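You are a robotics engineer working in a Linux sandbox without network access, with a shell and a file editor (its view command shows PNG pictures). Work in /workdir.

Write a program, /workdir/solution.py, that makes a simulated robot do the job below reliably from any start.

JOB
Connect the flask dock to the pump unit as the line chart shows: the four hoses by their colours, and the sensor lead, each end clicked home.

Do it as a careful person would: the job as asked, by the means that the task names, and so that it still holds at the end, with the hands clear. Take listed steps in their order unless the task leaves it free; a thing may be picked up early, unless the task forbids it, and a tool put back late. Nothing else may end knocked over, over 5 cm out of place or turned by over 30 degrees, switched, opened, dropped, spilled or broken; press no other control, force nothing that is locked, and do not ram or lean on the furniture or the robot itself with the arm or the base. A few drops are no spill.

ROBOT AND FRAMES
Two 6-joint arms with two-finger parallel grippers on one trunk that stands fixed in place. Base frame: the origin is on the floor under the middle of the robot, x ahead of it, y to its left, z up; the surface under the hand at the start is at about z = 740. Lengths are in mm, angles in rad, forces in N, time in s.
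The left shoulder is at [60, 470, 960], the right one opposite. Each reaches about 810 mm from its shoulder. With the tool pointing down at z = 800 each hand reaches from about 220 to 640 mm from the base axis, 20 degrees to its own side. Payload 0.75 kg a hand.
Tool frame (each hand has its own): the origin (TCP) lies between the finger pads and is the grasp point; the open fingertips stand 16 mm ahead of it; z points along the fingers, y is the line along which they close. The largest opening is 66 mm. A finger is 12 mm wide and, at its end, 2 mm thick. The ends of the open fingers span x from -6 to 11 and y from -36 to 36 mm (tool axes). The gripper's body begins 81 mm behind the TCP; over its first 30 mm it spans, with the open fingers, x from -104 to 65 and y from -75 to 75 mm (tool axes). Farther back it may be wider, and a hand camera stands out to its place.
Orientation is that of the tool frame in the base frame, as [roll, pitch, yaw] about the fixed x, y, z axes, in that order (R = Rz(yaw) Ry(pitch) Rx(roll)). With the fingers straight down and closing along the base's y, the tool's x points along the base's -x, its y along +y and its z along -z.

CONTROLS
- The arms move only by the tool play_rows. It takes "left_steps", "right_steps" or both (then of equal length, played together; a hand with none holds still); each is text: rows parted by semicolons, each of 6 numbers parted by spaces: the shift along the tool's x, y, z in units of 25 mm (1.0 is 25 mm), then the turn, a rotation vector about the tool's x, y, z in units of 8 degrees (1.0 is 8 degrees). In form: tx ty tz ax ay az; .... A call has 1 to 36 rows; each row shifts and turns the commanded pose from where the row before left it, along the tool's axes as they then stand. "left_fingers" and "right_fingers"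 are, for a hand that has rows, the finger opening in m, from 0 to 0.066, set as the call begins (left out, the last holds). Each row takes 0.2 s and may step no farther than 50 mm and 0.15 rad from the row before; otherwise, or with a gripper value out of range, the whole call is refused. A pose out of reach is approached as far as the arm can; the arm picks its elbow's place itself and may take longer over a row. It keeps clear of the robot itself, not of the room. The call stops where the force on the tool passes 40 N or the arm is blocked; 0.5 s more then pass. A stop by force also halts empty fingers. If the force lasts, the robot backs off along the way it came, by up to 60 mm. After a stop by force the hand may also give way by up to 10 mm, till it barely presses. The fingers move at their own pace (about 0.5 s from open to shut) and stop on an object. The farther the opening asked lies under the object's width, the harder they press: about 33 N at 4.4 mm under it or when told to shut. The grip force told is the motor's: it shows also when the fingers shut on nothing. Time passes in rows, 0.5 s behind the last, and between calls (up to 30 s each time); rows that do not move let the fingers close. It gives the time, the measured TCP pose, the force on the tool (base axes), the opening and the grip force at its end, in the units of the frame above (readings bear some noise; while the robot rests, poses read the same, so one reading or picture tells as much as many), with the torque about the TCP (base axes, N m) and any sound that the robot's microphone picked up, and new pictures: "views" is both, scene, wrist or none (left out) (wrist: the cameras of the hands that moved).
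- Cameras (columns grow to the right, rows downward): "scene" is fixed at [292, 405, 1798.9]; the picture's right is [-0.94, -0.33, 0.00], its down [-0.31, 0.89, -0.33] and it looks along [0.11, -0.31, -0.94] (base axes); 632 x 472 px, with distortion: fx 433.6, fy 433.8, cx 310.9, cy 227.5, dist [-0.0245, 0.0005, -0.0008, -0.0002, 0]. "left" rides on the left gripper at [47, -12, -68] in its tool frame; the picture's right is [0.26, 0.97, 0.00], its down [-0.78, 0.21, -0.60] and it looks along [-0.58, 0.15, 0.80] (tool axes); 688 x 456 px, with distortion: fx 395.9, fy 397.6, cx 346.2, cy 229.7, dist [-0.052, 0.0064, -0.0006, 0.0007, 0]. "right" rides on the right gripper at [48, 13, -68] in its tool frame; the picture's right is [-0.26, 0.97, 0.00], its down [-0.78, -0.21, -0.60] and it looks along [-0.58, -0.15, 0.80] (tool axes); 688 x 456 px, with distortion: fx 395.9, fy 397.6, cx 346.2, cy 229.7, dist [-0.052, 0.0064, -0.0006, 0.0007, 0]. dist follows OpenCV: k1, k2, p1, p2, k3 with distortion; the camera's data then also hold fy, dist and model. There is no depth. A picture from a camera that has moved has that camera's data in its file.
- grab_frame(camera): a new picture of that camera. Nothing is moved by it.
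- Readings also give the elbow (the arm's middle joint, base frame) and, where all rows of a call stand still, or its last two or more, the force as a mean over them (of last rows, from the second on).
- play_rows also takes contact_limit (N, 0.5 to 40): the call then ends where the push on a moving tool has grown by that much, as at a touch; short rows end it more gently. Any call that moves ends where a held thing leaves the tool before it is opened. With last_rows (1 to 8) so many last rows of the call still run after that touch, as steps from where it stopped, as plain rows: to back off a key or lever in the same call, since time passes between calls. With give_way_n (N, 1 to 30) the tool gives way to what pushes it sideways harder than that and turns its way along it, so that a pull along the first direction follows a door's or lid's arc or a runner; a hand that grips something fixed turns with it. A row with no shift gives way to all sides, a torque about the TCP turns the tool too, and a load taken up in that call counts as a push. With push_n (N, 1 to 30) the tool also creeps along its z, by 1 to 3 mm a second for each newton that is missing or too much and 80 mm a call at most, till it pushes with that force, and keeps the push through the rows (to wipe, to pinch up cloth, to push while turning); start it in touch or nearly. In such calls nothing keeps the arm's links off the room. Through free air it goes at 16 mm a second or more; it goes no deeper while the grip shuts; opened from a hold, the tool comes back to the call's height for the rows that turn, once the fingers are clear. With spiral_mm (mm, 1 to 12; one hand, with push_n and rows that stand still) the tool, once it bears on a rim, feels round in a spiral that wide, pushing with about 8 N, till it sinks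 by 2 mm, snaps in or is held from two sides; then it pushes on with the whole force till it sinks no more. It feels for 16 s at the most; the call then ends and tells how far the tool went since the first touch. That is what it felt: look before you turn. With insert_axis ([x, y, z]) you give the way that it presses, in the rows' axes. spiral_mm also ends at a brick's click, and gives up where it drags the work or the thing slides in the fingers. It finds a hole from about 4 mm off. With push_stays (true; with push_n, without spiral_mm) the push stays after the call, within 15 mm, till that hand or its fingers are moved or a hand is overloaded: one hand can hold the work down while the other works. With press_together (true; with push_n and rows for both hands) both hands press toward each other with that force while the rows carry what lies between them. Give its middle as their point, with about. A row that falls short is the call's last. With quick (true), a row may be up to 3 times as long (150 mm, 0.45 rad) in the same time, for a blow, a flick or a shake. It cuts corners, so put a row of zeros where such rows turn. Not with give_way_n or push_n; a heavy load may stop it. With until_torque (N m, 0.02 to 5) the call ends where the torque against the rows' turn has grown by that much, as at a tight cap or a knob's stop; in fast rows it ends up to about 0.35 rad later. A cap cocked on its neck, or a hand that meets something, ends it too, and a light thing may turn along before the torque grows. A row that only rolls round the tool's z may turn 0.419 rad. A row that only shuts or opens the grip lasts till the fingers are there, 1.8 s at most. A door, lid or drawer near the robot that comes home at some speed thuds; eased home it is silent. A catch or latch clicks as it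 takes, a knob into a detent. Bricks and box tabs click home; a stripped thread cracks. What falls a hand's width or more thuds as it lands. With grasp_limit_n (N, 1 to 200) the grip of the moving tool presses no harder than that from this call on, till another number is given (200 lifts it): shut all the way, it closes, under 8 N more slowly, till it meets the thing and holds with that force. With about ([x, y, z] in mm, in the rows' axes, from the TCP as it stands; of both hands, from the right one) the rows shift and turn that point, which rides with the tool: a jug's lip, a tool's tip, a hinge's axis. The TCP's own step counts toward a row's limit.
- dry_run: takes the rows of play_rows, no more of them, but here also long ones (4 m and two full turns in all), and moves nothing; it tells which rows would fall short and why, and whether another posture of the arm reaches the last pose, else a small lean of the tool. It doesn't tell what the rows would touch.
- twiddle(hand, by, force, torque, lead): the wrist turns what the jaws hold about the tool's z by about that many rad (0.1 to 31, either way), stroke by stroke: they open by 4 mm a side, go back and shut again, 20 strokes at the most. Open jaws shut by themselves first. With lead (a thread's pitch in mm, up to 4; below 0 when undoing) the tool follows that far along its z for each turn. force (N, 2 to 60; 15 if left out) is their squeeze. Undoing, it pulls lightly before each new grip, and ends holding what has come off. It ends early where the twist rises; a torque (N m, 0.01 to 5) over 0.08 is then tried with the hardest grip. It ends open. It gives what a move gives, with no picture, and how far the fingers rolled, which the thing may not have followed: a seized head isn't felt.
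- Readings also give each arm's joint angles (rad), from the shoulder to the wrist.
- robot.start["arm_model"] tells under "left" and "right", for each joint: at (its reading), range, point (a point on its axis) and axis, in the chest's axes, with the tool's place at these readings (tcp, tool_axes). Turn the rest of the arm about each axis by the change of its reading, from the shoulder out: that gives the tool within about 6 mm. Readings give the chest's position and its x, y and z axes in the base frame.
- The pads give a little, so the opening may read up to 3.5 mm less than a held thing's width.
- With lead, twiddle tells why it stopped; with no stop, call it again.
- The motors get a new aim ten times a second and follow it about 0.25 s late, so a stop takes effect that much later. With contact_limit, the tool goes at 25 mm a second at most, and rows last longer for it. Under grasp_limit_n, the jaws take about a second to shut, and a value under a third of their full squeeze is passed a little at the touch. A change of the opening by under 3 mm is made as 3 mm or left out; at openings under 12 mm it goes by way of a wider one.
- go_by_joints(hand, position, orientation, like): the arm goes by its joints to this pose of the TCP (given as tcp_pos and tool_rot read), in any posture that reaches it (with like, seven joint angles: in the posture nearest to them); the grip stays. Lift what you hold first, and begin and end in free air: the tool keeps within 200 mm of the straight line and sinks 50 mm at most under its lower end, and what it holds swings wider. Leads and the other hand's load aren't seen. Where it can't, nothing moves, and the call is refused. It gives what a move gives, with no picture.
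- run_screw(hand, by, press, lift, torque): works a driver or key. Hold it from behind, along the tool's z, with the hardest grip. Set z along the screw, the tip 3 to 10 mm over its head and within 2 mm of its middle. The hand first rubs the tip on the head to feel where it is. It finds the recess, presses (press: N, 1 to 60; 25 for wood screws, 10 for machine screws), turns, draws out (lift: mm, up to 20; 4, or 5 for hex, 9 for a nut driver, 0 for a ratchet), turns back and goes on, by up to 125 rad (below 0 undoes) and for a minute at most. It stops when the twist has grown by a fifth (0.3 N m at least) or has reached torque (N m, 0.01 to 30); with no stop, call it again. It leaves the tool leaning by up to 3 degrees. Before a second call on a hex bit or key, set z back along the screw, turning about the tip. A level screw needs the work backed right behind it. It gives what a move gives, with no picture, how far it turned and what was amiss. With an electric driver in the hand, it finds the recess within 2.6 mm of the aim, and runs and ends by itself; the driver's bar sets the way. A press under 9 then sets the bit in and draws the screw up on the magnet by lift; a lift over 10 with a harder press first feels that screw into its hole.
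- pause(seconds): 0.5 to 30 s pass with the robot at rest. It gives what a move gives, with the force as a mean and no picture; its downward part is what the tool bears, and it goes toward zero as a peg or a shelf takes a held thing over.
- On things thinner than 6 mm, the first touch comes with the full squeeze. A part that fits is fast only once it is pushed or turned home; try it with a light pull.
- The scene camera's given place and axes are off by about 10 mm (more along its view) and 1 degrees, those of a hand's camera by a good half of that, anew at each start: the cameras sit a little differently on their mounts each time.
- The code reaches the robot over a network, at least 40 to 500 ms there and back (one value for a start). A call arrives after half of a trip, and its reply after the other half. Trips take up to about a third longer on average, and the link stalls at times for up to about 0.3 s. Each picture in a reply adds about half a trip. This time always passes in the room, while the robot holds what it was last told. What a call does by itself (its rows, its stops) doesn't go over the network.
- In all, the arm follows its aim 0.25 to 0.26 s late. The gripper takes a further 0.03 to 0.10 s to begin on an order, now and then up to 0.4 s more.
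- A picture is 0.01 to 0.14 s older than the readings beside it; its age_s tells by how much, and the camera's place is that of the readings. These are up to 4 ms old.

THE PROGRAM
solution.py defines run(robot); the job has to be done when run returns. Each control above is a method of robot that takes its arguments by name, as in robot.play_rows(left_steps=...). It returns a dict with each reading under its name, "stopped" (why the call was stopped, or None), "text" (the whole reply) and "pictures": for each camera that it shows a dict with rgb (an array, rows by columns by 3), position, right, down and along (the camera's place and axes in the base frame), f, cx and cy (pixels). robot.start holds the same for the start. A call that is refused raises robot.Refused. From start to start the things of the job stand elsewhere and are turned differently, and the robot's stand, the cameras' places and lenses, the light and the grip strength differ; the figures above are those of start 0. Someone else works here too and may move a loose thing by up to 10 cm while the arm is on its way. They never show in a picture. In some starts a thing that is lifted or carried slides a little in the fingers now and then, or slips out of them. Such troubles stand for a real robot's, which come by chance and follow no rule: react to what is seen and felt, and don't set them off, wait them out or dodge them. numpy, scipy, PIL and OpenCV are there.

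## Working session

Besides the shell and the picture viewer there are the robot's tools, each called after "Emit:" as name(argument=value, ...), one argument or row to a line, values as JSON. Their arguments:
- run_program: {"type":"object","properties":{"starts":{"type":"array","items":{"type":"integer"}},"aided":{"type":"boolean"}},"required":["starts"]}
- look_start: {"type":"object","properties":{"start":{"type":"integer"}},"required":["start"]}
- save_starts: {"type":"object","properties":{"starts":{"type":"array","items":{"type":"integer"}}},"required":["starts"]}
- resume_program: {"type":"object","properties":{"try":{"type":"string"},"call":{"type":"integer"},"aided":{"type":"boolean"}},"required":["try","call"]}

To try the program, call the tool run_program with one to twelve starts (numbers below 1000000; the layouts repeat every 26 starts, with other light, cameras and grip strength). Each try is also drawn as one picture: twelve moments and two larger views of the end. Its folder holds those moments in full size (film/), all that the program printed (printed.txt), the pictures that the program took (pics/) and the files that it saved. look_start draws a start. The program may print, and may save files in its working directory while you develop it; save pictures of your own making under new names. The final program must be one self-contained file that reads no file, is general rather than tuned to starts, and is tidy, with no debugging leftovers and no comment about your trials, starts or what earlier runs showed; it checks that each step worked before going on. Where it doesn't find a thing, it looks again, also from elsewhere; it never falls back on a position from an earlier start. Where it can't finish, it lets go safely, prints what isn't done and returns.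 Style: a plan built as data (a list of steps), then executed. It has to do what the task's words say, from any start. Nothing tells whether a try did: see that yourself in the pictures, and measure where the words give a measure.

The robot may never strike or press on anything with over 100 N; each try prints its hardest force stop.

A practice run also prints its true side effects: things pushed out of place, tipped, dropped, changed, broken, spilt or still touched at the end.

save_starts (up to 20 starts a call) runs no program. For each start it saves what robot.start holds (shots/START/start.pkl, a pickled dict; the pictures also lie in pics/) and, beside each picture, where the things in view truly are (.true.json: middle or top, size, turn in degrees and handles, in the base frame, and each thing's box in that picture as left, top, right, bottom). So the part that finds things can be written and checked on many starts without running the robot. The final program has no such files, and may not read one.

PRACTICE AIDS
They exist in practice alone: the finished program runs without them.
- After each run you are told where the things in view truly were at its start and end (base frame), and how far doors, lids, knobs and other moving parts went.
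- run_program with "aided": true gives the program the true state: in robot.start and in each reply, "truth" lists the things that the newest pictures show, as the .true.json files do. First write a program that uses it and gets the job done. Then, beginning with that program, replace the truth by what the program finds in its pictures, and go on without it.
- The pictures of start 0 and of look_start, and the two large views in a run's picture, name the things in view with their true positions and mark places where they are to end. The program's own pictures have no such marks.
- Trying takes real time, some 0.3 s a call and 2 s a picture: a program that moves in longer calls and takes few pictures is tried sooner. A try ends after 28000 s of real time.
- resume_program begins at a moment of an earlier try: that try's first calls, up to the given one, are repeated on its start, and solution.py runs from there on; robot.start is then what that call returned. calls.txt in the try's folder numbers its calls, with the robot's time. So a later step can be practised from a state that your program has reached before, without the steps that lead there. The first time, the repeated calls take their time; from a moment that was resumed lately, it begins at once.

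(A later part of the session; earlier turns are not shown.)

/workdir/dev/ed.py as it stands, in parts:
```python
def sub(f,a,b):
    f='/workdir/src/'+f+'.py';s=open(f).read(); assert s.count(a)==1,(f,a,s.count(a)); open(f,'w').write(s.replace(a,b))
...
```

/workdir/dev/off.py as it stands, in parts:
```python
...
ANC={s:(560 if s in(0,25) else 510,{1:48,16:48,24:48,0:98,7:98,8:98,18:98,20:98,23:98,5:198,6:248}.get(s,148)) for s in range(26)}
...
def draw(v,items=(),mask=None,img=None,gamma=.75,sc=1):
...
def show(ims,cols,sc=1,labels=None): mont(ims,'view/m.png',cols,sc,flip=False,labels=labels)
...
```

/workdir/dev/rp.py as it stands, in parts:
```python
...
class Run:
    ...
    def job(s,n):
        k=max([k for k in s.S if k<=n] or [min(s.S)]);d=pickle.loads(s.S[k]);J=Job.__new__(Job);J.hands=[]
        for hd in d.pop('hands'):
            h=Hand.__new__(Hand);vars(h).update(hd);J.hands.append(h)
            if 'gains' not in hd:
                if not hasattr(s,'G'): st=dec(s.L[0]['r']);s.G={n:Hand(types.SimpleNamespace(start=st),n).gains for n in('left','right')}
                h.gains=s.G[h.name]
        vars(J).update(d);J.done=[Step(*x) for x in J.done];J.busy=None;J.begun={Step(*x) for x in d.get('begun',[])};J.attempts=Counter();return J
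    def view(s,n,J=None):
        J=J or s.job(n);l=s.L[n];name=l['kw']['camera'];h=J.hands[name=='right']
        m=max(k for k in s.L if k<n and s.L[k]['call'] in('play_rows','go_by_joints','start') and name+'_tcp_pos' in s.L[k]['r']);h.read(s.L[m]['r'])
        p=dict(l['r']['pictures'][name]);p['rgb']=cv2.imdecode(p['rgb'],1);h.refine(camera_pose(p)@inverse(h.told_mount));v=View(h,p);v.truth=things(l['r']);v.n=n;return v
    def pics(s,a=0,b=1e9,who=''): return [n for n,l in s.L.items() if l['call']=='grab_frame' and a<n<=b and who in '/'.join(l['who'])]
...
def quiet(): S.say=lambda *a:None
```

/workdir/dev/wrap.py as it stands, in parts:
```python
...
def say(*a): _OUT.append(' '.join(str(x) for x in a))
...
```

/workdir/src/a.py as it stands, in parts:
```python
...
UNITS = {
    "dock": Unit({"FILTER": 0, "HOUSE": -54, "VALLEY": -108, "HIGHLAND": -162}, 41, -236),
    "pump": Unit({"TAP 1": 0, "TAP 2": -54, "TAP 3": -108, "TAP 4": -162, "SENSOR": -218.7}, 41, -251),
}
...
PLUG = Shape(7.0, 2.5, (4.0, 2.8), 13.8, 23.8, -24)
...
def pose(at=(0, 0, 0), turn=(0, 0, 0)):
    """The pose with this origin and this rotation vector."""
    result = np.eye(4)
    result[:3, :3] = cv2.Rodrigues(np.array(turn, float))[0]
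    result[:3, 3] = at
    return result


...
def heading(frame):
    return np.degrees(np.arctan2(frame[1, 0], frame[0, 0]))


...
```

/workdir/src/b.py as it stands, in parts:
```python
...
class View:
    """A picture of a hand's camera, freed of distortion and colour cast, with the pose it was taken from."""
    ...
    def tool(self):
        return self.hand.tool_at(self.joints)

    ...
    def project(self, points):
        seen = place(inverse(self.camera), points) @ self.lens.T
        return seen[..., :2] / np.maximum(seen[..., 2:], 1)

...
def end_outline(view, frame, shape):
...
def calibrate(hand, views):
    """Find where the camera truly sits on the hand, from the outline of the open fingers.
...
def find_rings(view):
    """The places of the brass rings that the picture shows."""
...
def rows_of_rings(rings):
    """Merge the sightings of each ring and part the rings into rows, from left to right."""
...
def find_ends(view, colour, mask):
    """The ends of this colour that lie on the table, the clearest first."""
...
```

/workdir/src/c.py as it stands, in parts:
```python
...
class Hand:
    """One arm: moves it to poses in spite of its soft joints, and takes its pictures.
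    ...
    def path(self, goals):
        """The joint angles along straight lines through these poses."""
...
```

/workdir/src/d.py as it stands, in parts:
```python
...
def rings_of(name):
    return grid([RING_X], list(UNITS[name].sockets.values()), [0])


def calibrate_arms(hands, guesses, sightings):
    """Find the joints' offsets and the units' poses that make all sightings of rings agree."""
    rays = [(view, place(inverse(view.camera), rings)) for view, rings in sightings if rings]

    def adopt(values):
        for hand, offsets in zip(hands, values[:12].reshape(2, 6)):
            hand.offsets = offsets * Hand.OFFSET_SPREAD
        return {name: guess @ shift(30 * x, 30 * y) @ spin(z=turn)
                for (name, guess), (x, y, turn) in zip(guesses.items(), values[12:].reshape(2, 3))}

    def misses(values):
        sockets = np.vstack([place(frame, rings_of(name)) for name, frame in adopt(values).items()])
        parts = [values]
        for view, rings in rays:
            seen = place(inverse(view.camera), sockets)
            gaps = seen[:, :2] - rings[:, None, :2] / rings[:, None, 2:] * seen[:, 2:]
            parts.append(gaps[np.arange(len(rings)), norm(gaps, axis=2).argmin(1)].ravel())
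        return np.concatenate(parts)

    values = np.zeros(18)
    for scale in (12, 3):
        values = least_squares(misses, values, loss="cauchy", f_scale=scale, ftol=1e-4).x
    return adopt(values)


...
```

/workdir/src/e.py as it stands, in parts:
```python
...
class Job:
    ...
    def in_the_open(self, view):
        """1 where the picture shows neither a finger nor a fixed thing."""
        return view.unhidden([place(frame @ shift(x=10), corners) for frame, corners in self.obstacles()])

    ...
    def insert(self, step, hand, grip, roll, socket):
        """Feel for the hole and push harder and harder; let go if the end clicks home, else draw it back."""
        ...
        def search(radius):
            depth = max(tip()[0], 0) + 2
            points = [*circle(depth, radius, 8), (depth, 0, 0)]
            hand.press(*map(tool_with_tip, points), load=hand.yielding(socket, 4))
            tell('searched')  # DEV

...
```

```bash
cd /workdir && cat > dev/t33.py <<'EOF'
# cache sightings of all runs for offline arm-calibration experiments
from rp import *
from multiprocessing import Pool
def ev(run):
    quiet();R=Run(run);J=R.job(0);first=min(R.S)
    out=[]
    for h in J.hands:
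        h.offsets=np.zeros(6)
    ns=[n for n in R.pics(0,first) if 'find_units' in '/'.join(R.L[n]['who']) or 'look_from' in '/'.join(R.L[n]['who'])]
    ns=[n for n in ns if R.view(n,J).tool[2,3]<960]
    for h in J.hands:
        h.mount=h.told_mount
        calibrate(h,[R.view(n,J) for n in ns if R.L[n]['kw']['camera']==h.name][:5])
    for n in ns:
        v=R.view(n,J);rings=find_rings(v);v.rgb=None;v.truth=None;out.append((v.hand.name,v.joints,rings))
    return run,dict(hands=[dict(vars(h)) for h in J.hands],s=out,seed=R.seed)
if __name__=='__main__':
    runs=[p.split('/')[1] for p in sorted(glob.glob('runs/0[23][059]_*/states.pkl'))]
    O=dict(Pool(2).map(ev,runs,1))
    pickle.dump(O,open('dev/t33.pkl','wb'))
    for r,o in O.items(): print(r,[(s[0][0],len(s[2])) for s in o['s']])
EOF
time python3 dev/t33.py
```

```text
025_start0 [('l', 18), ('l', 15), ('l', 19), ('l', 16), ('l', 7), ('l', 9), ('l', 16), ('l', 4), ('r', 16), ('r', 17), ('r', 21), ('r', 8), ('r', 0), ('r', 9), ('r', 3)]
025_start4 [('l', 15), ('l', 12), ('l', 16), ('l', 14), ('l', 11), ('l', 9), ('l', 12), ('l', 2), ('r', 9), ('r', 13), ('r', 9), ('r', 4), ('r', 1), ('r', 18), ('r', 8)]
029_start10 [('l', 15), ('l', 12), ('l', 13), ('l', 14), ('l', 6), ('l', 6), ('l', 16), ('l', 3), ('r', 13), ('r', 12), ('r', 9), ('r', 3), ('r', 1), ('r', 18), ('r', 11)]
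029_start112 [('l', 13), ('l', 13), ('l', 9), ('l', 9), ('l', 3), ('l', 12), ('l', 16), ('l', 8), ('r', 13), ('r', 13), ('r', 12), ('r', 8), ('r', 0), ('r', 12), ('r', 3)]
029_start147 [('l', 17), ('l', 14), ('l', 10), ('l', 14), ('l', 10), ('l', 7), ('l', 16), ('l', 3), ('r', 12), ('r', 16), ('r', 11), ('r', 4), ('r', 0), ('r', 12), ('r', 2)]
029_start15 [('l', 20), ('l', 10), ('l', 10), ('l', 13), ('l', 6), ('l', 10), ('l', 18), ('l', 6), ('r', 15), ('r', 15), ('r', 11), ('r', 3), ('r', 0), ('r', 14), ('r', 1)]
029_start159 [('l', 19), ('l', 15), ('l', 15), ('l', 12), ('l', 7), ('l', 9), ('l', 13), ('l', 0), ('r', 9), ('r', 16), ('r', 9), ('r', 3), ('r', 0), ('r', 13), ('r', 2)]
029_start6 [('l', 9), ('l', 16), ('l', 12), ('l', 10), ('l', 12), ('l', 9), ('l', 16), ('l', 2), ('r', 12), ('r', 12), ('r', 6), ('r', 0), ('r', 0), ('r', 13), ('r', 4)]
030_start105 [('l', 10), ('l', 11), ('l', 14), ('l', 7), ('l', 0), ('l', 10), ('l', 12), ('l', 2), ('r', 12), ('r', 18), ('r', 16), ('r', 13), ('r', 4), ('r', 10), ('r', 13), ('r', 4)]
030_start106 [('l', 15), ('l', 14), ('l', 17), ('l', 14), ('l', 9), ('l', 9), ('l', 12), ('l', 0), ('r', 10), ('r', 16), ('r', 9), ('r', 0), ('r', 0), ('r', 18), ('r', 6)]
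030_start107 [('l', 16), ('l', 13), ('l', 9), ('l', 12), ('l', 7), ('l', 9), ('l', 16), ('l', 3), ('r', 12), ('r', 15), ('r', 11), ('r', 3), ('r', 0), ('r', 15), ('r', 1)]
030_start108 [('l', 17), ('l', 14), ('l', 14), ('l', 12), ('l', 9), ('l', 9), ('l', 15), ('l', 4), ('r', 9), ('r', 16), ('r', 10), ('r', 3), ('r', 2), ('r', 17), ('r', 9)]
030_start109 [('l', 13), ('l', 12), ('l', 10), ('l', 13), ('l', 6), ('l', 9), ('l', 16), ('l', 4), ('r', 13), ('r', 17), ('r', 9), ('r', 3), ('r', 0), ('r', 14), ('r', 0)]
030_start111 [('l', 13), ('l', 12), ('l', 10), ('l', 10), ('l', 3), ('l', 10), ('l', 13), ('l', 5), ('r', 9), ('r', 12), ('r', 12), ('r', 7), ('r', 0), ('r', 12), ('r', 8), ('r', 4)]
030_start113 [('l', 15), ('l', 9), ('l', 13), ('l', 15), ('l', 6), ('l', 9), ('l', 17), ('l', 5), ('r', 16), ('r', 13), ('r', 14), ('r', 6), ('r', 0), ('r', 17), ('r', 9)]
030_start115 [('l', 16), ('l', 12), ('l', 12), ('l', 13), ('l', 11), ('l', 6), ('l', 18), ('l', 3), ('r', 9), ('r', 19), ('r', 10), ('r', 4), ('r', 0), ('r', 12), ('r', 4)]
030_start116 [('l', 15), ('l', 9), ('l', 9), ('l', 16), ('l', 6), ('l', 9), ('l', 15), ('l', 4), ('r', 15), ('r', 20), ('r', 12), ('r', 3), ('r', 0), ('r', 12), ('r', 0)]
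030_start117 [('l', 15), ('l', 12), ('l', 12), ('l', 12), ('l', 6), ('l', 8), ('l', 16), ('l', 4), ('r', 19), ('r', 17), ('r', 14), ('r', 6), ('r', 0), ('r', 9), ('r', 0)]
030_start118 [('l', 16), ('l', 10), ('l', 9), ('l', 14), ('l', 6), ('l', 8), ('l', 15), ('l', 7), ('r', 17), ('r', 15), ('r', 12), ('r', 6), ('r', 0), ('r', 11), ('r', 0)]
030_start138 [('l', 12), ('l', 9), ('l', 12), ('l', 9), ('l', 3), ('l', 9), ('l', 16), ('l', 8), ('r', 14), ('r', 13), ('r', 13), ('r', 6), ('r', 0), ('r', 12), ('r', 12), ('r', 4)]
real	0m26.059s
user	0m47.284s
sys	0m3.291s
```

```bash
cd /workdir && cat > dev/t34.py <<'EOF'
from rp import *
O=pickle.load(open('dev/t33.pkl','rb'))
def load(run):
    o=O[run];H=[]
    for hd in o['hands']:
        h=Hand.__new__(Hand);vars(h).update(hd);h.offsets=np.zeros(6);H.append(h)
    s=[]
    for name,j,rings in o['s']:
        v=View.__new__(View);v.hand=H[name=='right'];v.joints=j;s.append((v,rings))
    units={}
    for h,name in zip(H,UNITS):
        rows=rows_of_rings(sum([r for v,r in s if v.hand is h][:5],[]))[::h.side]
        units[name]=pose(np.mean(rows[0]-rings_of(name),axis=0))
    return H,units,s,o['seed']
if __name__=='__main__':
  for run in sys.argv[1:]:
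    H,units,s,seed=load(run)
    print(run,ANC[seed],'true dock y',ANC[seed][1]+212,'pump',ANC[seed][1]-103,{k:u[:3,3] for k,u in units.items()})
    def dump():
      for v,rings in s:
        rows=rows_of_rings(rings)
        print(v.hand.name,v.tool[:3,3],' '.join('(%d,%d)'%(r[0],r[1]) for row in rows for r in row))
    dump()
    U=calibrate_arms(H,units,s);print({k:(u[:3,3],round(heading(u),1)) for k,u in U.items()},[np.degrees(h.offsets) for h in H])
EOF
python3 dev/t34.py 030_start115 030_start118 030_start117
```

```text
030_start115 (510, 148) true dock y 360 pump 45 {'dock': array([509.3, 360.6, 785. ]), 'pump': array([517.2,  20.8, 785. ])}
left [317.2   0.1 923. ] (492,48) (493,-3) (494,-55) (496,-107) (498,-163)
left [320.7 125.5 924.1] (497,54) (499,2) (502,-51) (504,-105)
left [321.5 251.2 927. ] (492,307) (495,254) (498,202) (506,54)
left [319.6 374.3 927. ] (498,361) (502,307) (507,253) (510,197)
left [320.4 499.9 926.2] (516,357) (521,299) (526,240)
left [395.5 206.2 872.4] (491,355) (494,304) (497,253) (500,205)
left [379.8 270.7 876.1] (500,311) (504,259) (508,206) (519,57)
left [417.  364.  872.7] (509,306) (511,252) (515,195)
right [319.3   0.6 923.4] (518,163) (519,22) (519,-31)
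right [ 321.5 -122.7  921.9] (513,16) (514,-33) (515,-85) (516,-139) (517,-197)
right [ 318.9 -249.2  924.9] (509,-94) (510,-145) (511,-199)
right [ 320.5 -375.9  924.6] (502,-210)
right [ 320.6 -500.5  925.5] 
right [388.7 -69.1 877. ] (504,-17) (504,-69) (504,-122)
right [ 425.  -160.5  874.8] (510,14) (510,-33) (510,-81) (510,-133)
{'dock': (array([518.7, 385.3, 785. ]), np.float64(2.9)), 'pump': (array([538.7,  20.6, 785. ]), np.float64(-1.2))} [array([-2.5,  0.4, -0.8, -2.3,  0.2, -0.5]), array([-3.6,  0.5, -2. ,  2.7,  1. , -4.2])]
030_start118 (510, 148) true dock y 360 pump 45 {'dock': array([504.9, 378. , 785. ]), 'pump': array([519.5,  36.4, 785. ])}
left [320.1   2.1 924.1] (501,65) (503,11) (505,-41) (506,-92) (508,-147)
left [321.3 122.4 926.1] (504,67) (506,16) (507,-34)
left [320.6 249.1 925.3] (498,268) (501,215) (507,75)
left [318.7 376.2 925.7] (497,376) (500,322) (502,271) (505,219)
left [319.9 499.9 923.5] (505,377) (509,323)
left [393.2 224.2 874. ] (497,370) (500,316) (503,262)
left [374.3 287.3 876.7] (488,305) (492,254) (495,206) (508,60)
left [411.9 380.8 872.6] (503,368) (507,316) (509,264) (513,212)
right [318.5  -0.6 925.8] (522,242) (521,188) (517,38) (516,-16) (514,-71)
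right [ 320.3 -124.3  924.7] (519,38) (518,-16) (517,-70) (516,-125) (515,-184)
right [ 317.6 -250.   924.7] (518,-18) (517,-73) (517,-126) (516,-184)
right [ 318.6 -375.6  926.2] (514,-135) (514,-190)
right [ 319.4 -501.1  924.6] 
right [390.2 -51.9 875.4] (512,-7) (510,-62) (507,-116)
right [ 427.9 -147.4  875.1] 
{'dock': (array([519.2, 379.1, 785. ]), np.float64(2.7)), 'pump': (array([529.5,  18.2, 785. ]), np.float64(-2.3))} [array([-3.2,  0.4, -0.9,  0.7, -0.6, -4.8]), array([-2.9, -0.1, -0.7,  1.7,  2.2, -1.9])]
030_start117 (510, 148) true dock y 360 pump 45 {'dock': array([514.2, 361.9, 785. ]), 'pump': array([536.4,  37.5, 785. ])}
left [319.4   4.9 925.5] (508,46) (508,-8) (509,-62) (510,-116) (510,-173)
left [318.4 124.2 924. ] (509,195) (511,46) (511,-7) (512,-61)
left [320.4 249.2 926.6] (511,306) (511,251) (511,197) (512,49)
left [320.4 372.  925.6] (511,363) (511,308) (511,254) (512,200)
left [320.5 501.4 922. ] (510,366) (510,312)
left [401.1 207.1 872.8] (509,359) (509,304) (510,249)
left [385.2 272.4 877.3] (510,302) (510,248) (509,195) (512,45)
left [421.8 365.1 871.9] (510,360) (510,307) (511,253) (511,200)
right [318.4  -0.2 926.8] (545,252) (542,196) (535,41) (533,-15) (530,-73)
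right [ 322.  -125.9  923.5] (536,44) (536,-11) (535,-67) (535,-124) (533,-185)
right [ 319.9 -247.2  923.1] (531,-18) (532,-71) (533,-125) (534,-183)
right [ 321.1 -374.6  924.5] (519,-143) (522,-196)
right [ 320.7 -501.9  924.6] 
right [408.5 -53.1 879.5] (517,6) (516,-50) (513,-107)
right [ 443.8 -145.   876.8] 
{'dock': (array([507.6, 357.4, 785. ]), np.float64(-0.3)), 'pump': (array([507.2,  43.6, 785. ]), np.float64(-0.1))} [array([ 0.2, -1. ,  1. ,  0.6,  0.1, -0.9]), array([-1.5, -0.6, -0.2,  4.4,  3. , -4.7])]
```

```bash
cd /workdir && cat dev/ed.py && python3 - <<'EOF'
import sys; sys.path.insert(0,'dev')
from ed import *
sub('src/d.py','''    values = np.zeros(18)
    for scale in (12, 3):
        values = least_squares(misses, values, loss="cauchy", f_scale=scale, ftol=1e-4).x
    return adopt(values)
''','''    # The hands may disagree by more than half the rings' spacing, so begin from several sideways slips.
    fits = []
    for slip in (0, -1, 1):
        values = np.zeros(18)
        values[[0, 6, 13, 16]] = slip * np.array([1.7, -1.7, 0.5, -0.5])
        for scale in (12, 3):
            result = least_squares(misses, values, loss="cauchy", f_scale=scale, ftol=1e-4)
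            values = result.x
        fits.append(result)
    say('   arm fits', [round(each.cost) for each in fits])  # DEV
    return adopt(min(fits, key=lambda result: result.cost).x)
''')
EOF
cat > dev/t35.py <<'EOF'
from t34 import *
import time
for run in O:
    H,units,s,seed=load(run);msg=[];S.say=lambda *a:msg.append(a[-1]);t=time.time()
    U=calibrate_arms(H,units,s);x,a=ANC[seed]
    print(run.ljust(13),msg[0],U['dock'][:2,3]-[x,a+211],'%.1f'%heading(U['dock']),U['pump'][:2,3]-[x,a-104],'%.1f'%heading(U['pump']),*[np.degrees(h.offsets) for h in H],'%.1fs'%(time.time()-t))
EOF
python3 dev/t35.py
```

```text
def sub(f,a,b):
    f='/workdir/src/'+f+'.py';s=open(f).read(); assert s.count(a)==1,(f,a,s.count(a)); open(f,'w').write(s.replace(a,b))
def cut(f,a,b,new):
    f='/workdir/src/'+f+'.py';s=open(f).read(); i=s.index(a); j=s.index(b,i) if b else len(s); open(f,'w').write(s[:i]+new+s[j:])Traceback (most recent call last):
  File "<stdin>", line 3, in <module>
  File "/workdir/dev/ed.py", line 2, in sub
    f='/workdir/src/'+f+'.py';s=open(f).read(); assert s.count(a)==1,(f,a,s.count(a)); open(f,'w').write(s.replace(a,b))
                                ~~~~^^^
FileNotFoundError: [Errno 2] No such file or directory: '/workdir/src/src/d.py.py'
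Traceback (most recent call last):
  File "/workdir/dev/t35.py", line 6, in <module>
    print(run.ljust(13),msg[0],U['dock'][:2,3]-[x,a+211],'%.1f'%heading(U['dock']),U['pump'][:2,3]-[x,a-104],'%.1f'%heading(U['pump']),*[np.degrees(h.offsets) for h in H],'%.1fs'%(time.time()-t))
                        ~~~^^^
IndexError: list index out of range
```

```bash
cd /workdir && python3 - <<'EOF'
import sys; sys.path.insert(0,'dev')
from ed import *
sub('d','''    values = np.zeros(18)
    for scale in (12, 3):
        values = least_squares(misses, values, loss="cauchy", f_scale=scale, ftol=1e-4).x
    return adopt(values)
''','''    # The hands may disagree by more than half the rings' spacing, so begin from several sideways slips.
    fits = []
    for slip in (0, -1, 1):
        values = np.zeros(18)
        values[[0, 6, 13, 16]] = slip * np.array([1.7, -1.7, 0.5, -0.5])
        for scale in (12, 3):
            result = least_squares(misses, values, loss="cauchy", f_scale=scale, ftol=1e-4)
            values = result.x
        fits.append(result)
    say('   arm fits', [round(each.cost) for each in fits])  # DEV
    return adopt(min(fits, key=lambda result: result.cost).x)
''')
EOF
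python3 dev/t35.py
```

```text
025_start0    [155, 694, 846] [ 4.4 -2.2] -0.6 [ 2.9 -1.2] -0.4 [ 0.1 -0.4  0.2  0.6 -0.6 -0. ] [-0.7 -0.3 -0.2  1.2  1.3  0.7] 1.3s
025_start4    [376, 376, 1039] [ 3.5 -0.9] -0.2 [2.4 0.2] -0.1 [-1.  -0.1 -0.3  2.2  0.3 -2.9] [ 1.   0.3 -0.3 -2.4 -0.9 -0. ] 1.4s
029_start10   [284, 571, 284] [-7.   3.6] 0.3 [-4.   4.4] 0.8 [ 0.4 -0.8  1.  -1.6  1.4  2. ] [ 2.5 -0.2  0.2 -4.9 -0.7 -2.5] 1.3s
029_start112  [184, 719, 1688] [ 3.2 -8. ] -0.9 [-0.3 -7.2] -1.1 [ 1.5 -0.7  0.6 -0.8 -2.2  1.4] [-0.3  0.  -0.3 -1.   2.8  2. ] 1.6s
029_start147  [174, 498, 1366] [-3.9 -3.3] -0.3 [-4.4 -2.6] -0.3 [ 0.8 -0.7  0.5 -0.5  0.7 -1.5] [ 0.9  0.4 -0.5 -3.3  2.7  0.9] 1.6s
029_start15   [165, 521, 820] [3.9 2.5] 0.4 [7.  4.2] 0.3 [-0.4 -0.4 -0.   0.3 -0.5  1.1] [-0.2  0.1 -0.8  2.2 -1.   1.1] 1.4s
029_start159  [156, 491, 156] [-6.8  3.2] 0.3 [-3.9  4.5] 0.6 [-1.1 -0.2 -0.1  1.1  2.9  0.7] [ 1.   0.  -0.2 -0.5 -0.3  2.2] 1.2s
029_start6    [116, 817, 735] [-1.5  4.6] 0.8 [3.4 7.2] 0.8 [-1.  -0.3  0.2  1.1  0.5  1.1] [ 0.3 -0.1 -0.2  0.8 -1.9 -3.3] 1.6s
030_start105  [162, 651, 762] [-1.9 -0.5] 0.3 [-0.6  0.2] 0.3 [-1.  -0.6  0.3  3.1  1.2  1.6] [ 0.8 -0.4  0.3 -1.  -0.6 -0.8] 1.4s
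030_start106  [188, 188, 740] [ 0.8 -1.1] 0.2 [0.1 1.3] -0.1 [-1.5 -0.1 -0.3  3.6  0.9 -3.9] [ 0.6  0.3 -0.4 -1.3  0.1  3.9] 1.1s
030_start107  [147, 524, 446] [-9.5  4.5] 0.8 [-3.4  6. ] 0.8 [-0.9 -0.7  0.6  0.9  2.6  1.2] [ 1.2 -0.2 -0.3 -0.5 -0.1  2.5] 1.3s
030_start108  [336, 336, 1210] [1.8 0.3] 0.1 [1.7 1.3] -0.1 [-1.1 -0.1 -0.2  2.4  0.3 -3.1] [ 1.1  0.4 -0.4 -2.5 -0.8 -0.2] 1.4s
030_start109  [150, 555, 629] [-1.4  0.4] 0.4 [1.4 1.7] 0.4 [-0.7 -0.6  0.6  1.7 -0.   2.8] [-0.4 -0.1 -0.5  2.1  0.3 -0.6] 1.3s
030_start111  [165, 165, 676] [ 2.6 -2.2] -0.5 [ 0.9 -0.9] -0.4 [-0.4 -0.5  0.3  2.  -0.6  0.7] [-1.   0.4 -0.7  2.   1.2 -1.6] 1.3s
030_start113  [266, 1331, 668] [-0.3  1.5] 0.3 [1.6 2.6] 0.3 [ 0.4 -0.4  0.2 -1.5  0.1  0.9] [ 1.7  0.1 -0.2 -3.6 -0.7 -4.9] 1.2s
030_start115  [848, 1056, 557] [ -6.3 -22.3] -2.5 [-21.4  27.1] 2.8 [ 5.  -2.   2.9 -3.2 -3.1  1.7] [ 2.5 -0.4 -0.1  2.8 -1.1 -4.6] 1.8s
030_start116  [196, 196, 735] [-2.3 -0.4] -0.0 [-1.6  1. ] 0.1 [-0.7 -0.4  0.1  2.   1.2 -2.8] [-0.5 -0.2 -0.4  2.4  1.4 -2.1] 1.2s
030_start117  [144, 144, 790] [-2.4 -1.6] -0.3 [-2.8 -0.4] -0.1 [ 0.2 -1.   1.   0.6  0.1 -0.9] [-1.5 -0.6 -0.2  4.4  3.  -4.7] 1.3s
030_start118  [959, 1219, 696] [ 4.6 48.8] -0.5 [ 2.8 -4.6] -0.6 [ 0.6 -0.7  0.6  0.1 -2.  -3.9] [-0.7 -0.6  0.3  1.6  0.8 -2.2] 1.9s
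030_start138  [139, 640, 1601] [ 2.7 -7. ] -0.8 [-0.6 -5.9] -0.9 [ 1.5 -0.6  0.6 -0.9 -2.1  1.6] [-0.3  0.2 -0.4 -1.   2.7  2. ] 1.7s
```

```bash
cd /workdir && sed -i 's/np.array(\[1.7, -1.7, 0.5, -0.5\])/np.array([1.7, 1.7, -0.5, 0.5])/' src/d.py && python3 dev/t35.py
```

```text
025_start0    [155, 877, 599] [ 4.4 -2.2] -0.6 [ 2.9 -1.2] -0.4 [ 0.1 -0.4  0.2  0.6 -0.6 -0. ] [-0.7 -0.3 -0.2  1.2  1.3  0.7] 1.3s
025_start4    [376, 1251, 376] [ 3.5 -0.9] -0.2 [2.4 0.2] -0.1 [-1.  -0.1 -0.3  2.2  0.3 -2.9] [ 1.   0.3 -0.3 -2.4 -0.9 -0. ] 1.3s
029_start10   [284, 1272, 702] [-7.   3.6] 0.3 [-4.   4.4] 0.8 [ 0.4 -0.8  1.  -1.6  1.4  2. ] [ 2.5 -0.2  0.2 -4.9 -0.7 -2.5] 1.7s
029_start112  [184, 184, 448] [ 3.2 -8. ] -0.9 [-0.3 -7.2] -1.1 [ 1.5 -0.7  0.6 -0.8 -2.2  1.4] [-0.3  0.  -0.3 -1.   2.8  2. ] 1.3s
029_start147  [174, 174, 563] [-3.9 -3.3] -0.3 [-4.4 -2.6] -0.3 [ 0.8 -0.7  0.5 -0.5  0.7 -1.5] [ 0.9  0.4 -0.5 -3.3  2.7  0.9] 1.2s
029_start15   [165, 914, 521] [3.9 2.5] 0.4 [7.  4.2] 0.3 [-0.4 -0.4 -0.   0.3 -0.5  1.1] [-0.2  0.1 -0.8  2.2 -1.   1.1] 1.3s
029_start159  [156, 156, 500] [-6.8  3.2] 0.3 [-3.9  4.5] 0.6 [-1.1 -0.2 -0.1  1.1  2.9  0.7] [ 1.   0.  -0.2 -0.5 -0.3  2.2] 1.1s
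029_start6    [116, 801, 116] [-1.5  4.6] 0.8 [3.4 7.2] 0.8 [-1.  -0.3  0.2  1.1  0.5  1.1] [ 0.3 -0.1 -0.2  0.8 -1.9 -3.3] 1.4s
030_start105  [162, 695, 537] [-1.9 -0.5] 0.3 [-0.6  0.2] 0.3 [-1.  -0.6  0.3  3.1  1.2  1.6] [ 0.8 -0.4  0.3 -1.  -0.6 -0.8] 1.7s
030_start106  [188, 844, 188] [ 0.8 -1.1] 0.2 [0.1 1.3] -0.1 [-1.5 -0.1 -0.3  3.6  0.9 -3.9] [ 0.6  0.3 -0.4 -1.3  0.1  3.9] 1.4s
030_start107  [147, 147, 446] [-9.5  4.5] 0.8 [-3.4  6. ] 0.8 [-0.9 -0.7  0.6  0.9  2.6  1.2] [ 1.2 -0.2 -0.3 -0.5 -0.1  2.5] 1.2s
030_start108  [336, 1016, 336] [1.8 0.3] 0.1 [1.7 1.3] -0.1 [-1.1 -0.1 -0.2  2.4  0.3 -3.1] [ 1.1  0.4 -0.4 -2.5 -0.8 -0.2] 1.4s
030_start109  [150, 150, 457] [-1.4  0.4] 0.4 [1.4 1.7] 0.4 [-0.7 -0.6  0.6  1.7 -0.   2.8] [-0.4 -0.1 -0.5  2.1  0.3 -0.6] 1.0s
030_start111  [165, 537, 410] [ 2.6 -2.2] -0.5 [ 0.9 -0.9] -0.4 [-0.4 -0.5  0.3  2.  -0.6  0.7] [-1.   0.4 -0.7  2.   1.2 -1.6] 1.5s
030_start113  [266, 266, 266] [-0.3  1.5] 0.3 [1.6 2.6] 0.3 [ 0.4 -0.4  0.2 -1.5  0.1  0.9] [ 1.7  0.1 -0.2 -3.6 -0.7 -4.9] 1.5s
030_start115  [848, 156, 156] [3.3 2.7] 0.0 [4.7 3.9] 0.1 [ 0.9 -0.3  0.3 -2.6 -0.8  0.3] [-0.4 -0.7  0.2  2.9 -1.3 -4.6] 1.3s
030_start116  [196, 764, 196] [-2.3 -0.4] -0.0 [-1.6  1. ] 0.1 [-0.7 -0.4  0.1  2.   1.2 -2.8] [-0.5 -0.2 -0.4  2.4  1.4 -2.1] 1.3s
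030_start117  [144, 887, 567] [-2.4 -1.6] -0.3 [-2.8 -0.4] -0.1 [ 0.2 -1.   1.   0.6  0.1 -0.9] [-1.5 -0.6 -0.2  4.4  3.  -4.7] 1.4s
030_start118  [959, 159, 159] [ 4.5 -5.7] -0.7 [ 2.2 -4.9] -0.6 [ 0.6 -0.6  0.5  0.1 -1.9 -3.9] [-0.6 -0.5  0.1  1.6  1.  -2.2] 1.2s
030_start138  [139, 139, 418] [ 2.7 -7. ] -0.8 [-0.6 -5.9] -0.9 [ 1.5 -0.6  0.6 -0.9 -2.1  1.6] [-0.3  0.2 -0.4 -1.   2.7  2. ] 1.3s
```

```bash
cd /workdir && ./st 030_start113; grep -n "ends black" runs/030_start113/out.txt | head -40; ls runs/030_start113 runs/030_start113/film
```

```text
red HOUSE @53 l roll -14 lean 12 [441 332 747] 95 NOROLL lay at [369 317 748] 75
red HOUSE @71 l roll 0 lean 24 [365 327 747] 97 p12 p18 ! p23 p20
red TAP1 @102 r roll 28 lean 168 [ 496 -191 745] -75 NOROLL lay at [ 382 -196 748] -75
red TAP1 @120 r roll 0 lean 24 [ 381 -201 746] -81 p12 p18 ! p23 p20
green TAP2 @152 r roll 0 lean 24 [301 -39 747] -72 p12 p18 ! p23 p20
green HIGHLAND @184 l roll 0 lean 24 [267 466 745] 89 p12 p18 ! p23 p20
blue TAP3 @214 r roll 0 lean 24 [ 412 -129 746 ] -93 p12 p18 ! p23 p20
blue FILTER @243 l roll 0 lean 24 [392 436 746 ] 77 p12 p18 ! p23 p20
yellow TAP4 @272 r roll 0 lean 24 [ 344 -188 747] -66 p12 ! p18 p20
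yellow VALLEY @302 l roll 0 lean 24 [281 356 747] 80 p12 p18 ! p23 p20
black SENSOR @358 TROUBLE neither hand can get at the end
black SENSOR @406 TROUBLE neither hand can get at the end
black SENSOR @454 TROUBLE neither hand can get at the end
black SENSOR @502 TROUBLE neither hand can get at the end
black SENSOR @533 TROUBLE neither hand can get at the end
black SENSOR @591 TROUBLE neither hand can get at the end
black SENSOR @645 TROUBLE neither hand can get at the end
black SENSOR @676 TROUBLE neither hand can get at the end
black SENSOR @701 TROUBLE neither hand can get at the end
black SENSOR @726 TROUBLE neither hand can get at the end
61:   ends black ([415, -230, 746], -83) ([186, -101, 747], -90)
67:   ends black ([415, -231, 746], -83)
162:   ends black ([415, -230, 745], -83)
192:   ends black ([412, -216, 746], -79)
248:   ends black ([366, -115, 746], -55) ([186, -102, 747], -90)
356:   ends black ([186, -102, 748], -90)
584:   ends black ([183, 154, 746], -89)
636:   ends black ([183, 154, 747], -89)
688:   ends black ([183, 154, 747], -90)
740:   ends black ([183, 153, 746], -90)
775:   ends black ([186, -102, 747], -90)
894:   ends black ([183, 155, 747], -90)
929:   ends black ([186, -102, 747], -90)
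958:   ends black ([186, -101, 747], -90)
987:   ends black ([186, -101, 748], -90)
runs/030_start113:
calls.txt
film
film.png
log.pkl
out.txt
pics
printed.txt
solution.py
states.pkl

runs/030_start113/film:
00_0s.png
01_37s.png
02_75s.png
03_116s.png
04_168s.png
05_243s.png
06_311s.png
07_431s.png
08_595s.png
09_735s.png
10_864s.png
11_974s.png
```

```bash
cd /workdir && python3 - <<'EOF'
import cv2,glob,numpy as np
fs=sorted(glob.glob('runs/030_start113/film/*.png'))
ims=[cv2.imread(f) for f in [fs[0],fs[4],fs[5],fs[6],fs[7],fs[9]]]
print(ims[0].shape)
cv2.imwrite('view/m.png',np.vstack([np.hstack(ims[:3]),np.hstack(ims[3:])]))
EOF
```

```text
(400, 640, 3)
```

View /workdir/view/m.png

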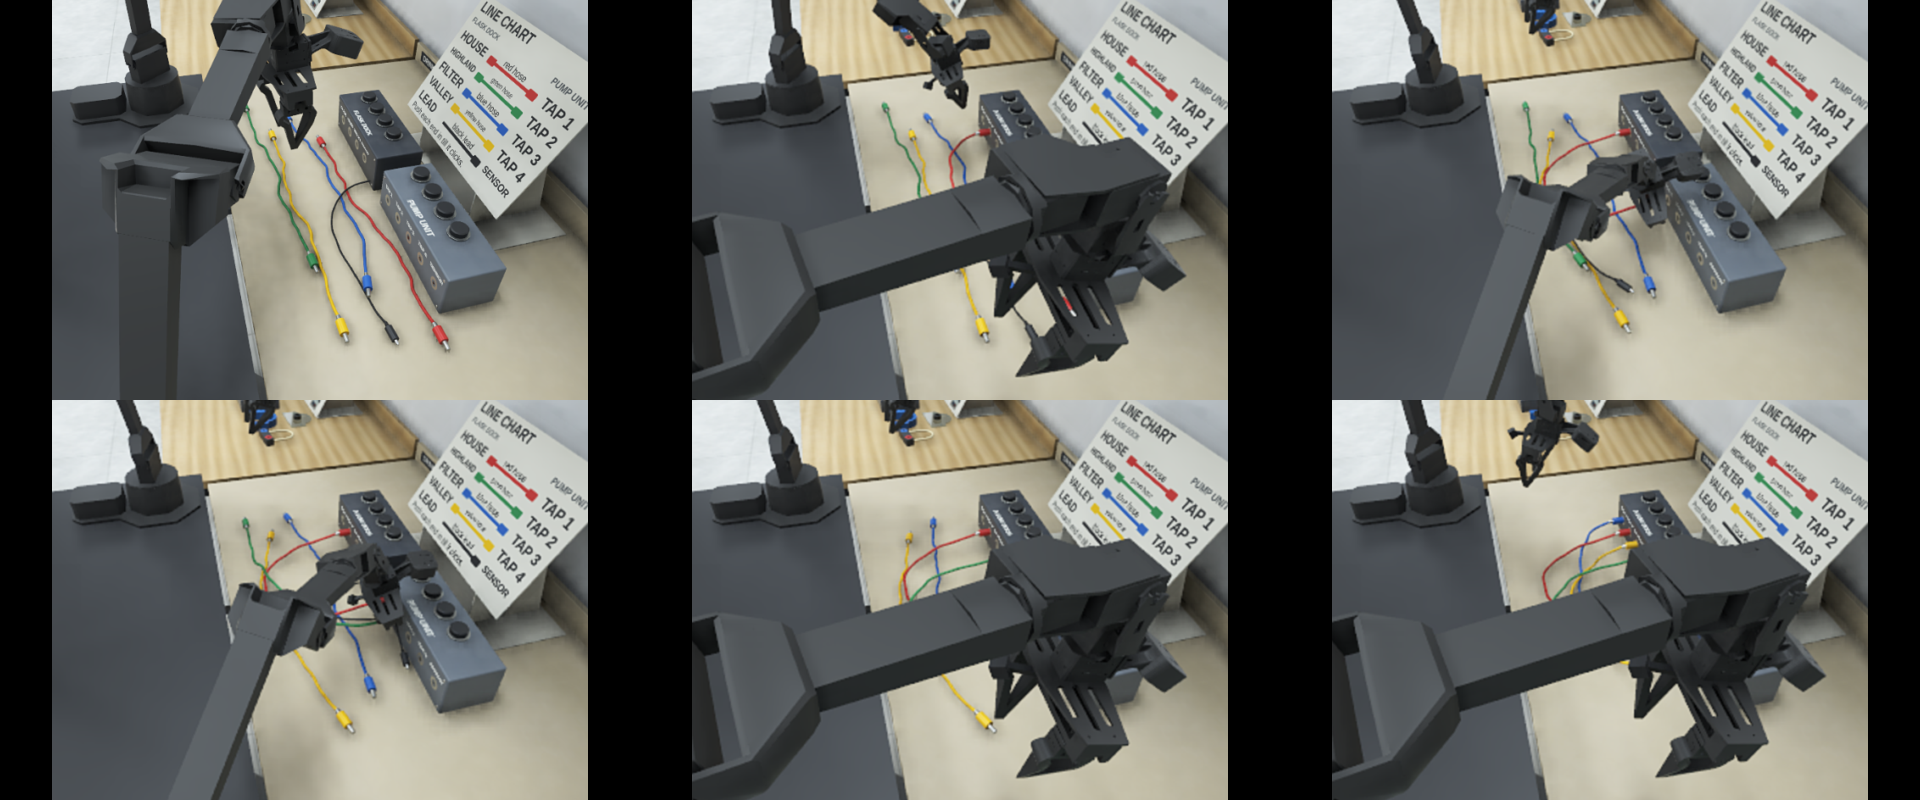

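```bash
cd /workdir && cat dev/v.py; awk 'NR>=240 && NR<=365' runs/030_start113/out.txt | grep -E "PIC|STEP|ends" | cut -c1-150; awk 'NR>=575 && NR<=700' runs/030_start113/out.txt | grep -E "PIC|survey" | cut -c1-100 | head -30
```

```text
from rp import *
# v.py RUN n n n ... [cols scale]
R=Run(sys.argv[1]);ns=[int(x) for x in sys.argv[2:]];P=R.pics()
ns=[min(P,key=lambda p:abs(p-n-.1)) for n in ns]
show([draw(R.view(n)) for n in ns],3 if len(ns)>4 else 2,.62 if len(ns)>4 else .9,[str(n) for n in ns])
152 PIC r look_from/look
   ends green ([301, -37, 748], -73)
   ends yellow ([341, -184, 746], -79)
   ends blue ([412, -126, 746], -92)
   ends black ([366, -115, 746], -55) ([186, -102, 747], -90)
STEP green pump TAP 2
155 PIC r sight/look
158 PIC r pick/look
160 PIC r pick/look
167 PIC r look
169 PIC r align/look
173 PIC r align/look
184 PIC l look_from/look
   ends green ([268, 458, 746], 89)
   ends yellow ([321, 384, 747], 70)
   ends blue ([382, 456, 749], 100)
STEP green dock HIGHLAND
187 PIC l sight/look
190 PIC l pick/look
192 PIC l pick/look
198 PIC l look
200 PIC l align/look
203 PIC l align/look
214 PIC r look_from/look
   ends yellow ([344, -187, 746], -67)
   ends blue ([413, -126, 745], -93)
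   ends black ([186, -102, 748], -90)
STEP blue pump TAP 3
217 PIC r sight/look
352 PIC l look_from/look
355 PIC r look_from/look
358 PIC l look_from/look
384 PIC l look_from/look
386 PIC l look_from/look
389 PIC r look_from/look
392 PIC l look_from/look
395 PIC r look_from/look
398 PIC l look_from/look
401 PIC r look_from/look
404 PIC l look_from/look
406 PIC l look_from/look
432 PIC l look_from/look
434 PIC l look_from/look
437 PIC r look_from/look
440 PIC l look_from/look
443 PIC r look_from/look
446 PIC l look_from/look
449 PIC r look_from/look
452 PIC l look_from/look
454 PIC l look_from/look
```

```bash
cd /workdir && python3 dev/v.py 030_start113 152 214 217 272 355 389 395 401 386
```

```text
(no output)
```

View /workdir/view/m.png

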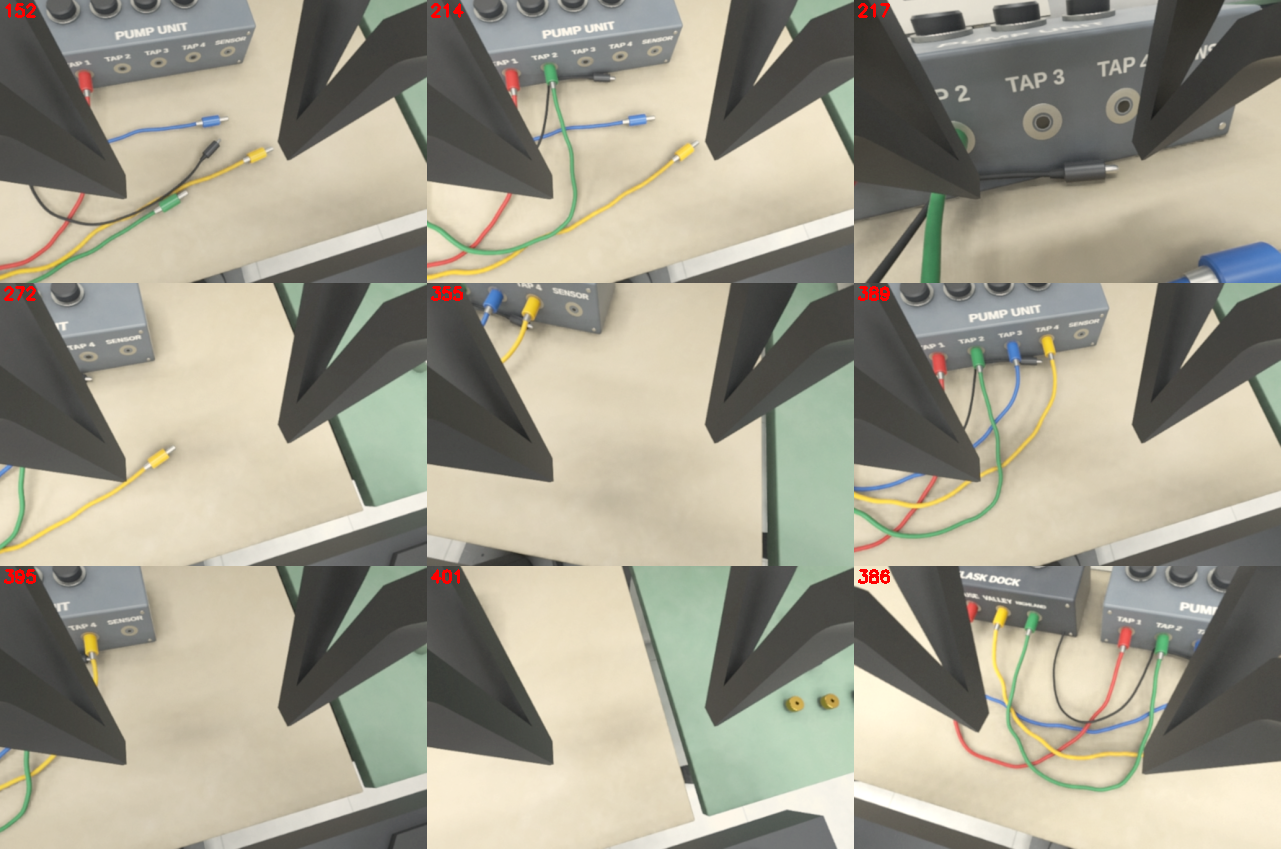

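```bash
cd /workdir && cat runs/029_*/out.txt runs/030_*/out.txt | grep "^   ends" | python3 -c "
import sys,re,collections
C=collections.defaultdict(list)
for l in sys.stdin:
    c=l.split()[1]
    for m in re.findall(r'\[(-?\d+), (-?\d+), (\d+)\], (-?\d+)',l): C[c].append(tuple(map(int,m)))
for c,v in C.items(): print(c,len(v),sorted(set((x,y,h) for x,y,z,h in v if x<215)))
"; python3 - <<'EOF'
import json,glob
for s in (0,25,9,6):
    T=json.load(open(glob.glob(f'/workdir/shots/{s}/pics/*scene*.true.json')[0]));T=T['things'] if isinstance(T,dict) else T
    print(s,[(t['name'],t.get('centre',t.get('top')),t.get('size')) for t in T if 'coupling' not in t['name']][:8])
EOF
```

```text
yellow 262 []
green 299 [(203, -292, -101), (204, -295, -101), (208, 442, 96), (213, -290, -85)]
red 234 []
blue 198 []
black 193 [(171, 543, 91), (175, 553, 91), (183, 153, -90), (183, 154, -90), (183, 154, -89), (183, 155, -90), (183, 542, 90), (184, -100, -90), (184, 99, 97), (185, -100, -99), (186, -102, -90), (186, -101, -90), (186, 103, 97), (188, 103, 97), (189, -103, -107), (193, -103, -96), (193, -101, -96), (194, -205, -97), (196, -188, -145)]
0 [('red hose', [445.0, -16.0, 745.0], None), ('green hose', [344.0, 193.0, 745.0], None), ('blue hose', [463.0, 14.0, 743.0], None), ('yellow hose', [305.0, 0.0, 743.0], None), ('sensor lead', [504.0, -68.0, 743.0], None), ('sensor plug', [503.0, -301.0, 747.0], [14.0, 14.0, 48.0])]
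25 [('red hose', [518.0, 52.0, 743.0], None), ('green hose', [288.0, 85.0, 743.0], None), ('blue hose', [372.0, 14.0, 745.0], None), ('yellow hose', [393.0, 71.0, 743.0], None), ('sensor lead', [501.0, -33.0, 744.0], None), ('sensor plug', [504.0, -268.0, 747.0], [14.0, 14.0, 48.0])]
9 [('red hose', [471.0, 36.0, 743.0], None), ('green hose', [302.0, 247.0, 743.0], None), ('blue hose', [422.0, 166.0, 743.0], None), ('yellow hose', [332.0, 93.0, 743.0], None), ('sensor lead', [412.0, -4.0, 744.0], None), ('sensor plug', [414.0, -232.0, 747.0], [14.0, 14.0, 48.0])]
6 [('red hose', [372.0, 128.0, 743.0], None), ('green hose', [247.0, 191.0, 743.0], None), ('blue hose', [455.0, 222.0, 743.0], None), ('yellow hose', [338.0, 282.0, 743.0], None), ('sensor lead', [448.0, 78.0, 744.0], None), ('sensor plug', [487.0, -147.0, 747.0], [14.0, 14.0, 48.0])]
```

```bash
cd /workdir && grep -E "ends black.*\[(1[6-9][0-9]), " runs/029_*/out.txt runs/030_*/out.txt | grep -v start113 | cut -c1-140 | uniq | head -30; grep -h "hover" runs/029_*/out.txt runs/030_*/out.txt | awk '{gsub(/\[/,"");if($2<215)print}' | cut -c1-120
```

```text
runs/029_start10/out.txt:   ends black ([175, 553, 746], 91)
runs/029_start15/out.txt:   ends black ([188, 103, 746], 97)
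runs/029_start6/out.txt:   ends black ([492, -140, 747], -90) ([193, -101, 747], -96)
runs/029_start6/out.txt:   ends black ([479, -100, 747], -83) ([193, -101, 747], -96)
runs/029_start6/out.txt:   ends black ([194, -205, 747], -97)
runs/029_start6/out.txt:   ends black ([474, -89, 747], -69) ([193, -103, 746], -96)
runs/029_start6/out.txt:   ends black ([413, -100, 746], -72) ([189, -103, 746], -107)
runs/030_start106/out.txt:   ends black ([186, 103, 746], 97)
runs/030_start106/out.txt:   ends black ([183, 542, 747], 90)
runs/030_start106/out.txt:   ends black ([396, -117, 744], -41) ([184, -100, 747], -90)
runs/030_start106/out.txt:   ends black ([396, -116, 745], -41) ([185, -100, 747], -99)
runs/030_start107/out.txt:   ends black ([171, 543, 748], 91)
runs/030_start109/out.txt:   ends black ([184, 99, 746], 97)
runs/030_start138/out.txt:   ends black ([196, -188, 746], -145)
   hover 206.7 444.9 747.3] 96 pitch 1 support 0.99 TRUE 217, 443, 749] tilt 90
   hover 207.3 444.6 747.5] 96 pitch 1 support 0.96 TRUE 217, 443, 749] tilt 90
   hover  211.4 -297.2  750.2] -85 pitch 0 support 0.90 TRUE 227, -291, 749] tilt 90
   hover  212.6 -296.2  750. ] -85 pitch 0 support 0.93 TRUE 227, -291, 749] tilt 90
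   hover  192.7 -178.1  752. ] -144 pitch 1 support 0.81 TRUE 211, -181, 747] tilt 90
   hover  192.9 -177.5  751.5] -145 pitch 0 support 0.81 TRUE 211, -181, 747] tilt 90
```

```bash
cd /workdir && cat > dev/t36.py <<'EOF'
from rp import *
from multiprocessing import Pool
def ev(run):
    quiet();R=Run(run);out=[];n=0
    for l in R.lines:
        if ' PIC ' in l: n=int(l.split()[0])
        if l.startswith('   ends black') and re.search(r'\[(1\d\d), ',l):
            J=R.job(n);v=R.view(n,J)
            for e in find_ends(v,'black',J.in_the_open(v)):
                if e[0,3]<205:
                    px=v.project(e[:3,3]).astype(int);im=draw(v,[(e,end_outline(v,e,PLUG))])[::-1,::-1]
                    im=cv2.copyMakeBorder(im,70,70,70,70,0)[px[1]:px[1]+140,px[0]:px[0]+140][::-1,::-1]
                    out.append(('%s %d %d'%(run[9:],n,e[0,3]),np.ascontiguousarray(im)))
    return out[:4]
if __name__=='__main__':
    runs=[p.split('/')[1] for p in sorted(glob.glob('runs/0[23][09]_*/states.pkl'))]
    O=sum(Pool(2).map(ev,runs,1),[])
    show([o[1] for o in O],7,1.3,[o[0] for o in O])
EOF
python3 dev/t36.py
```

```text
(no output)
```

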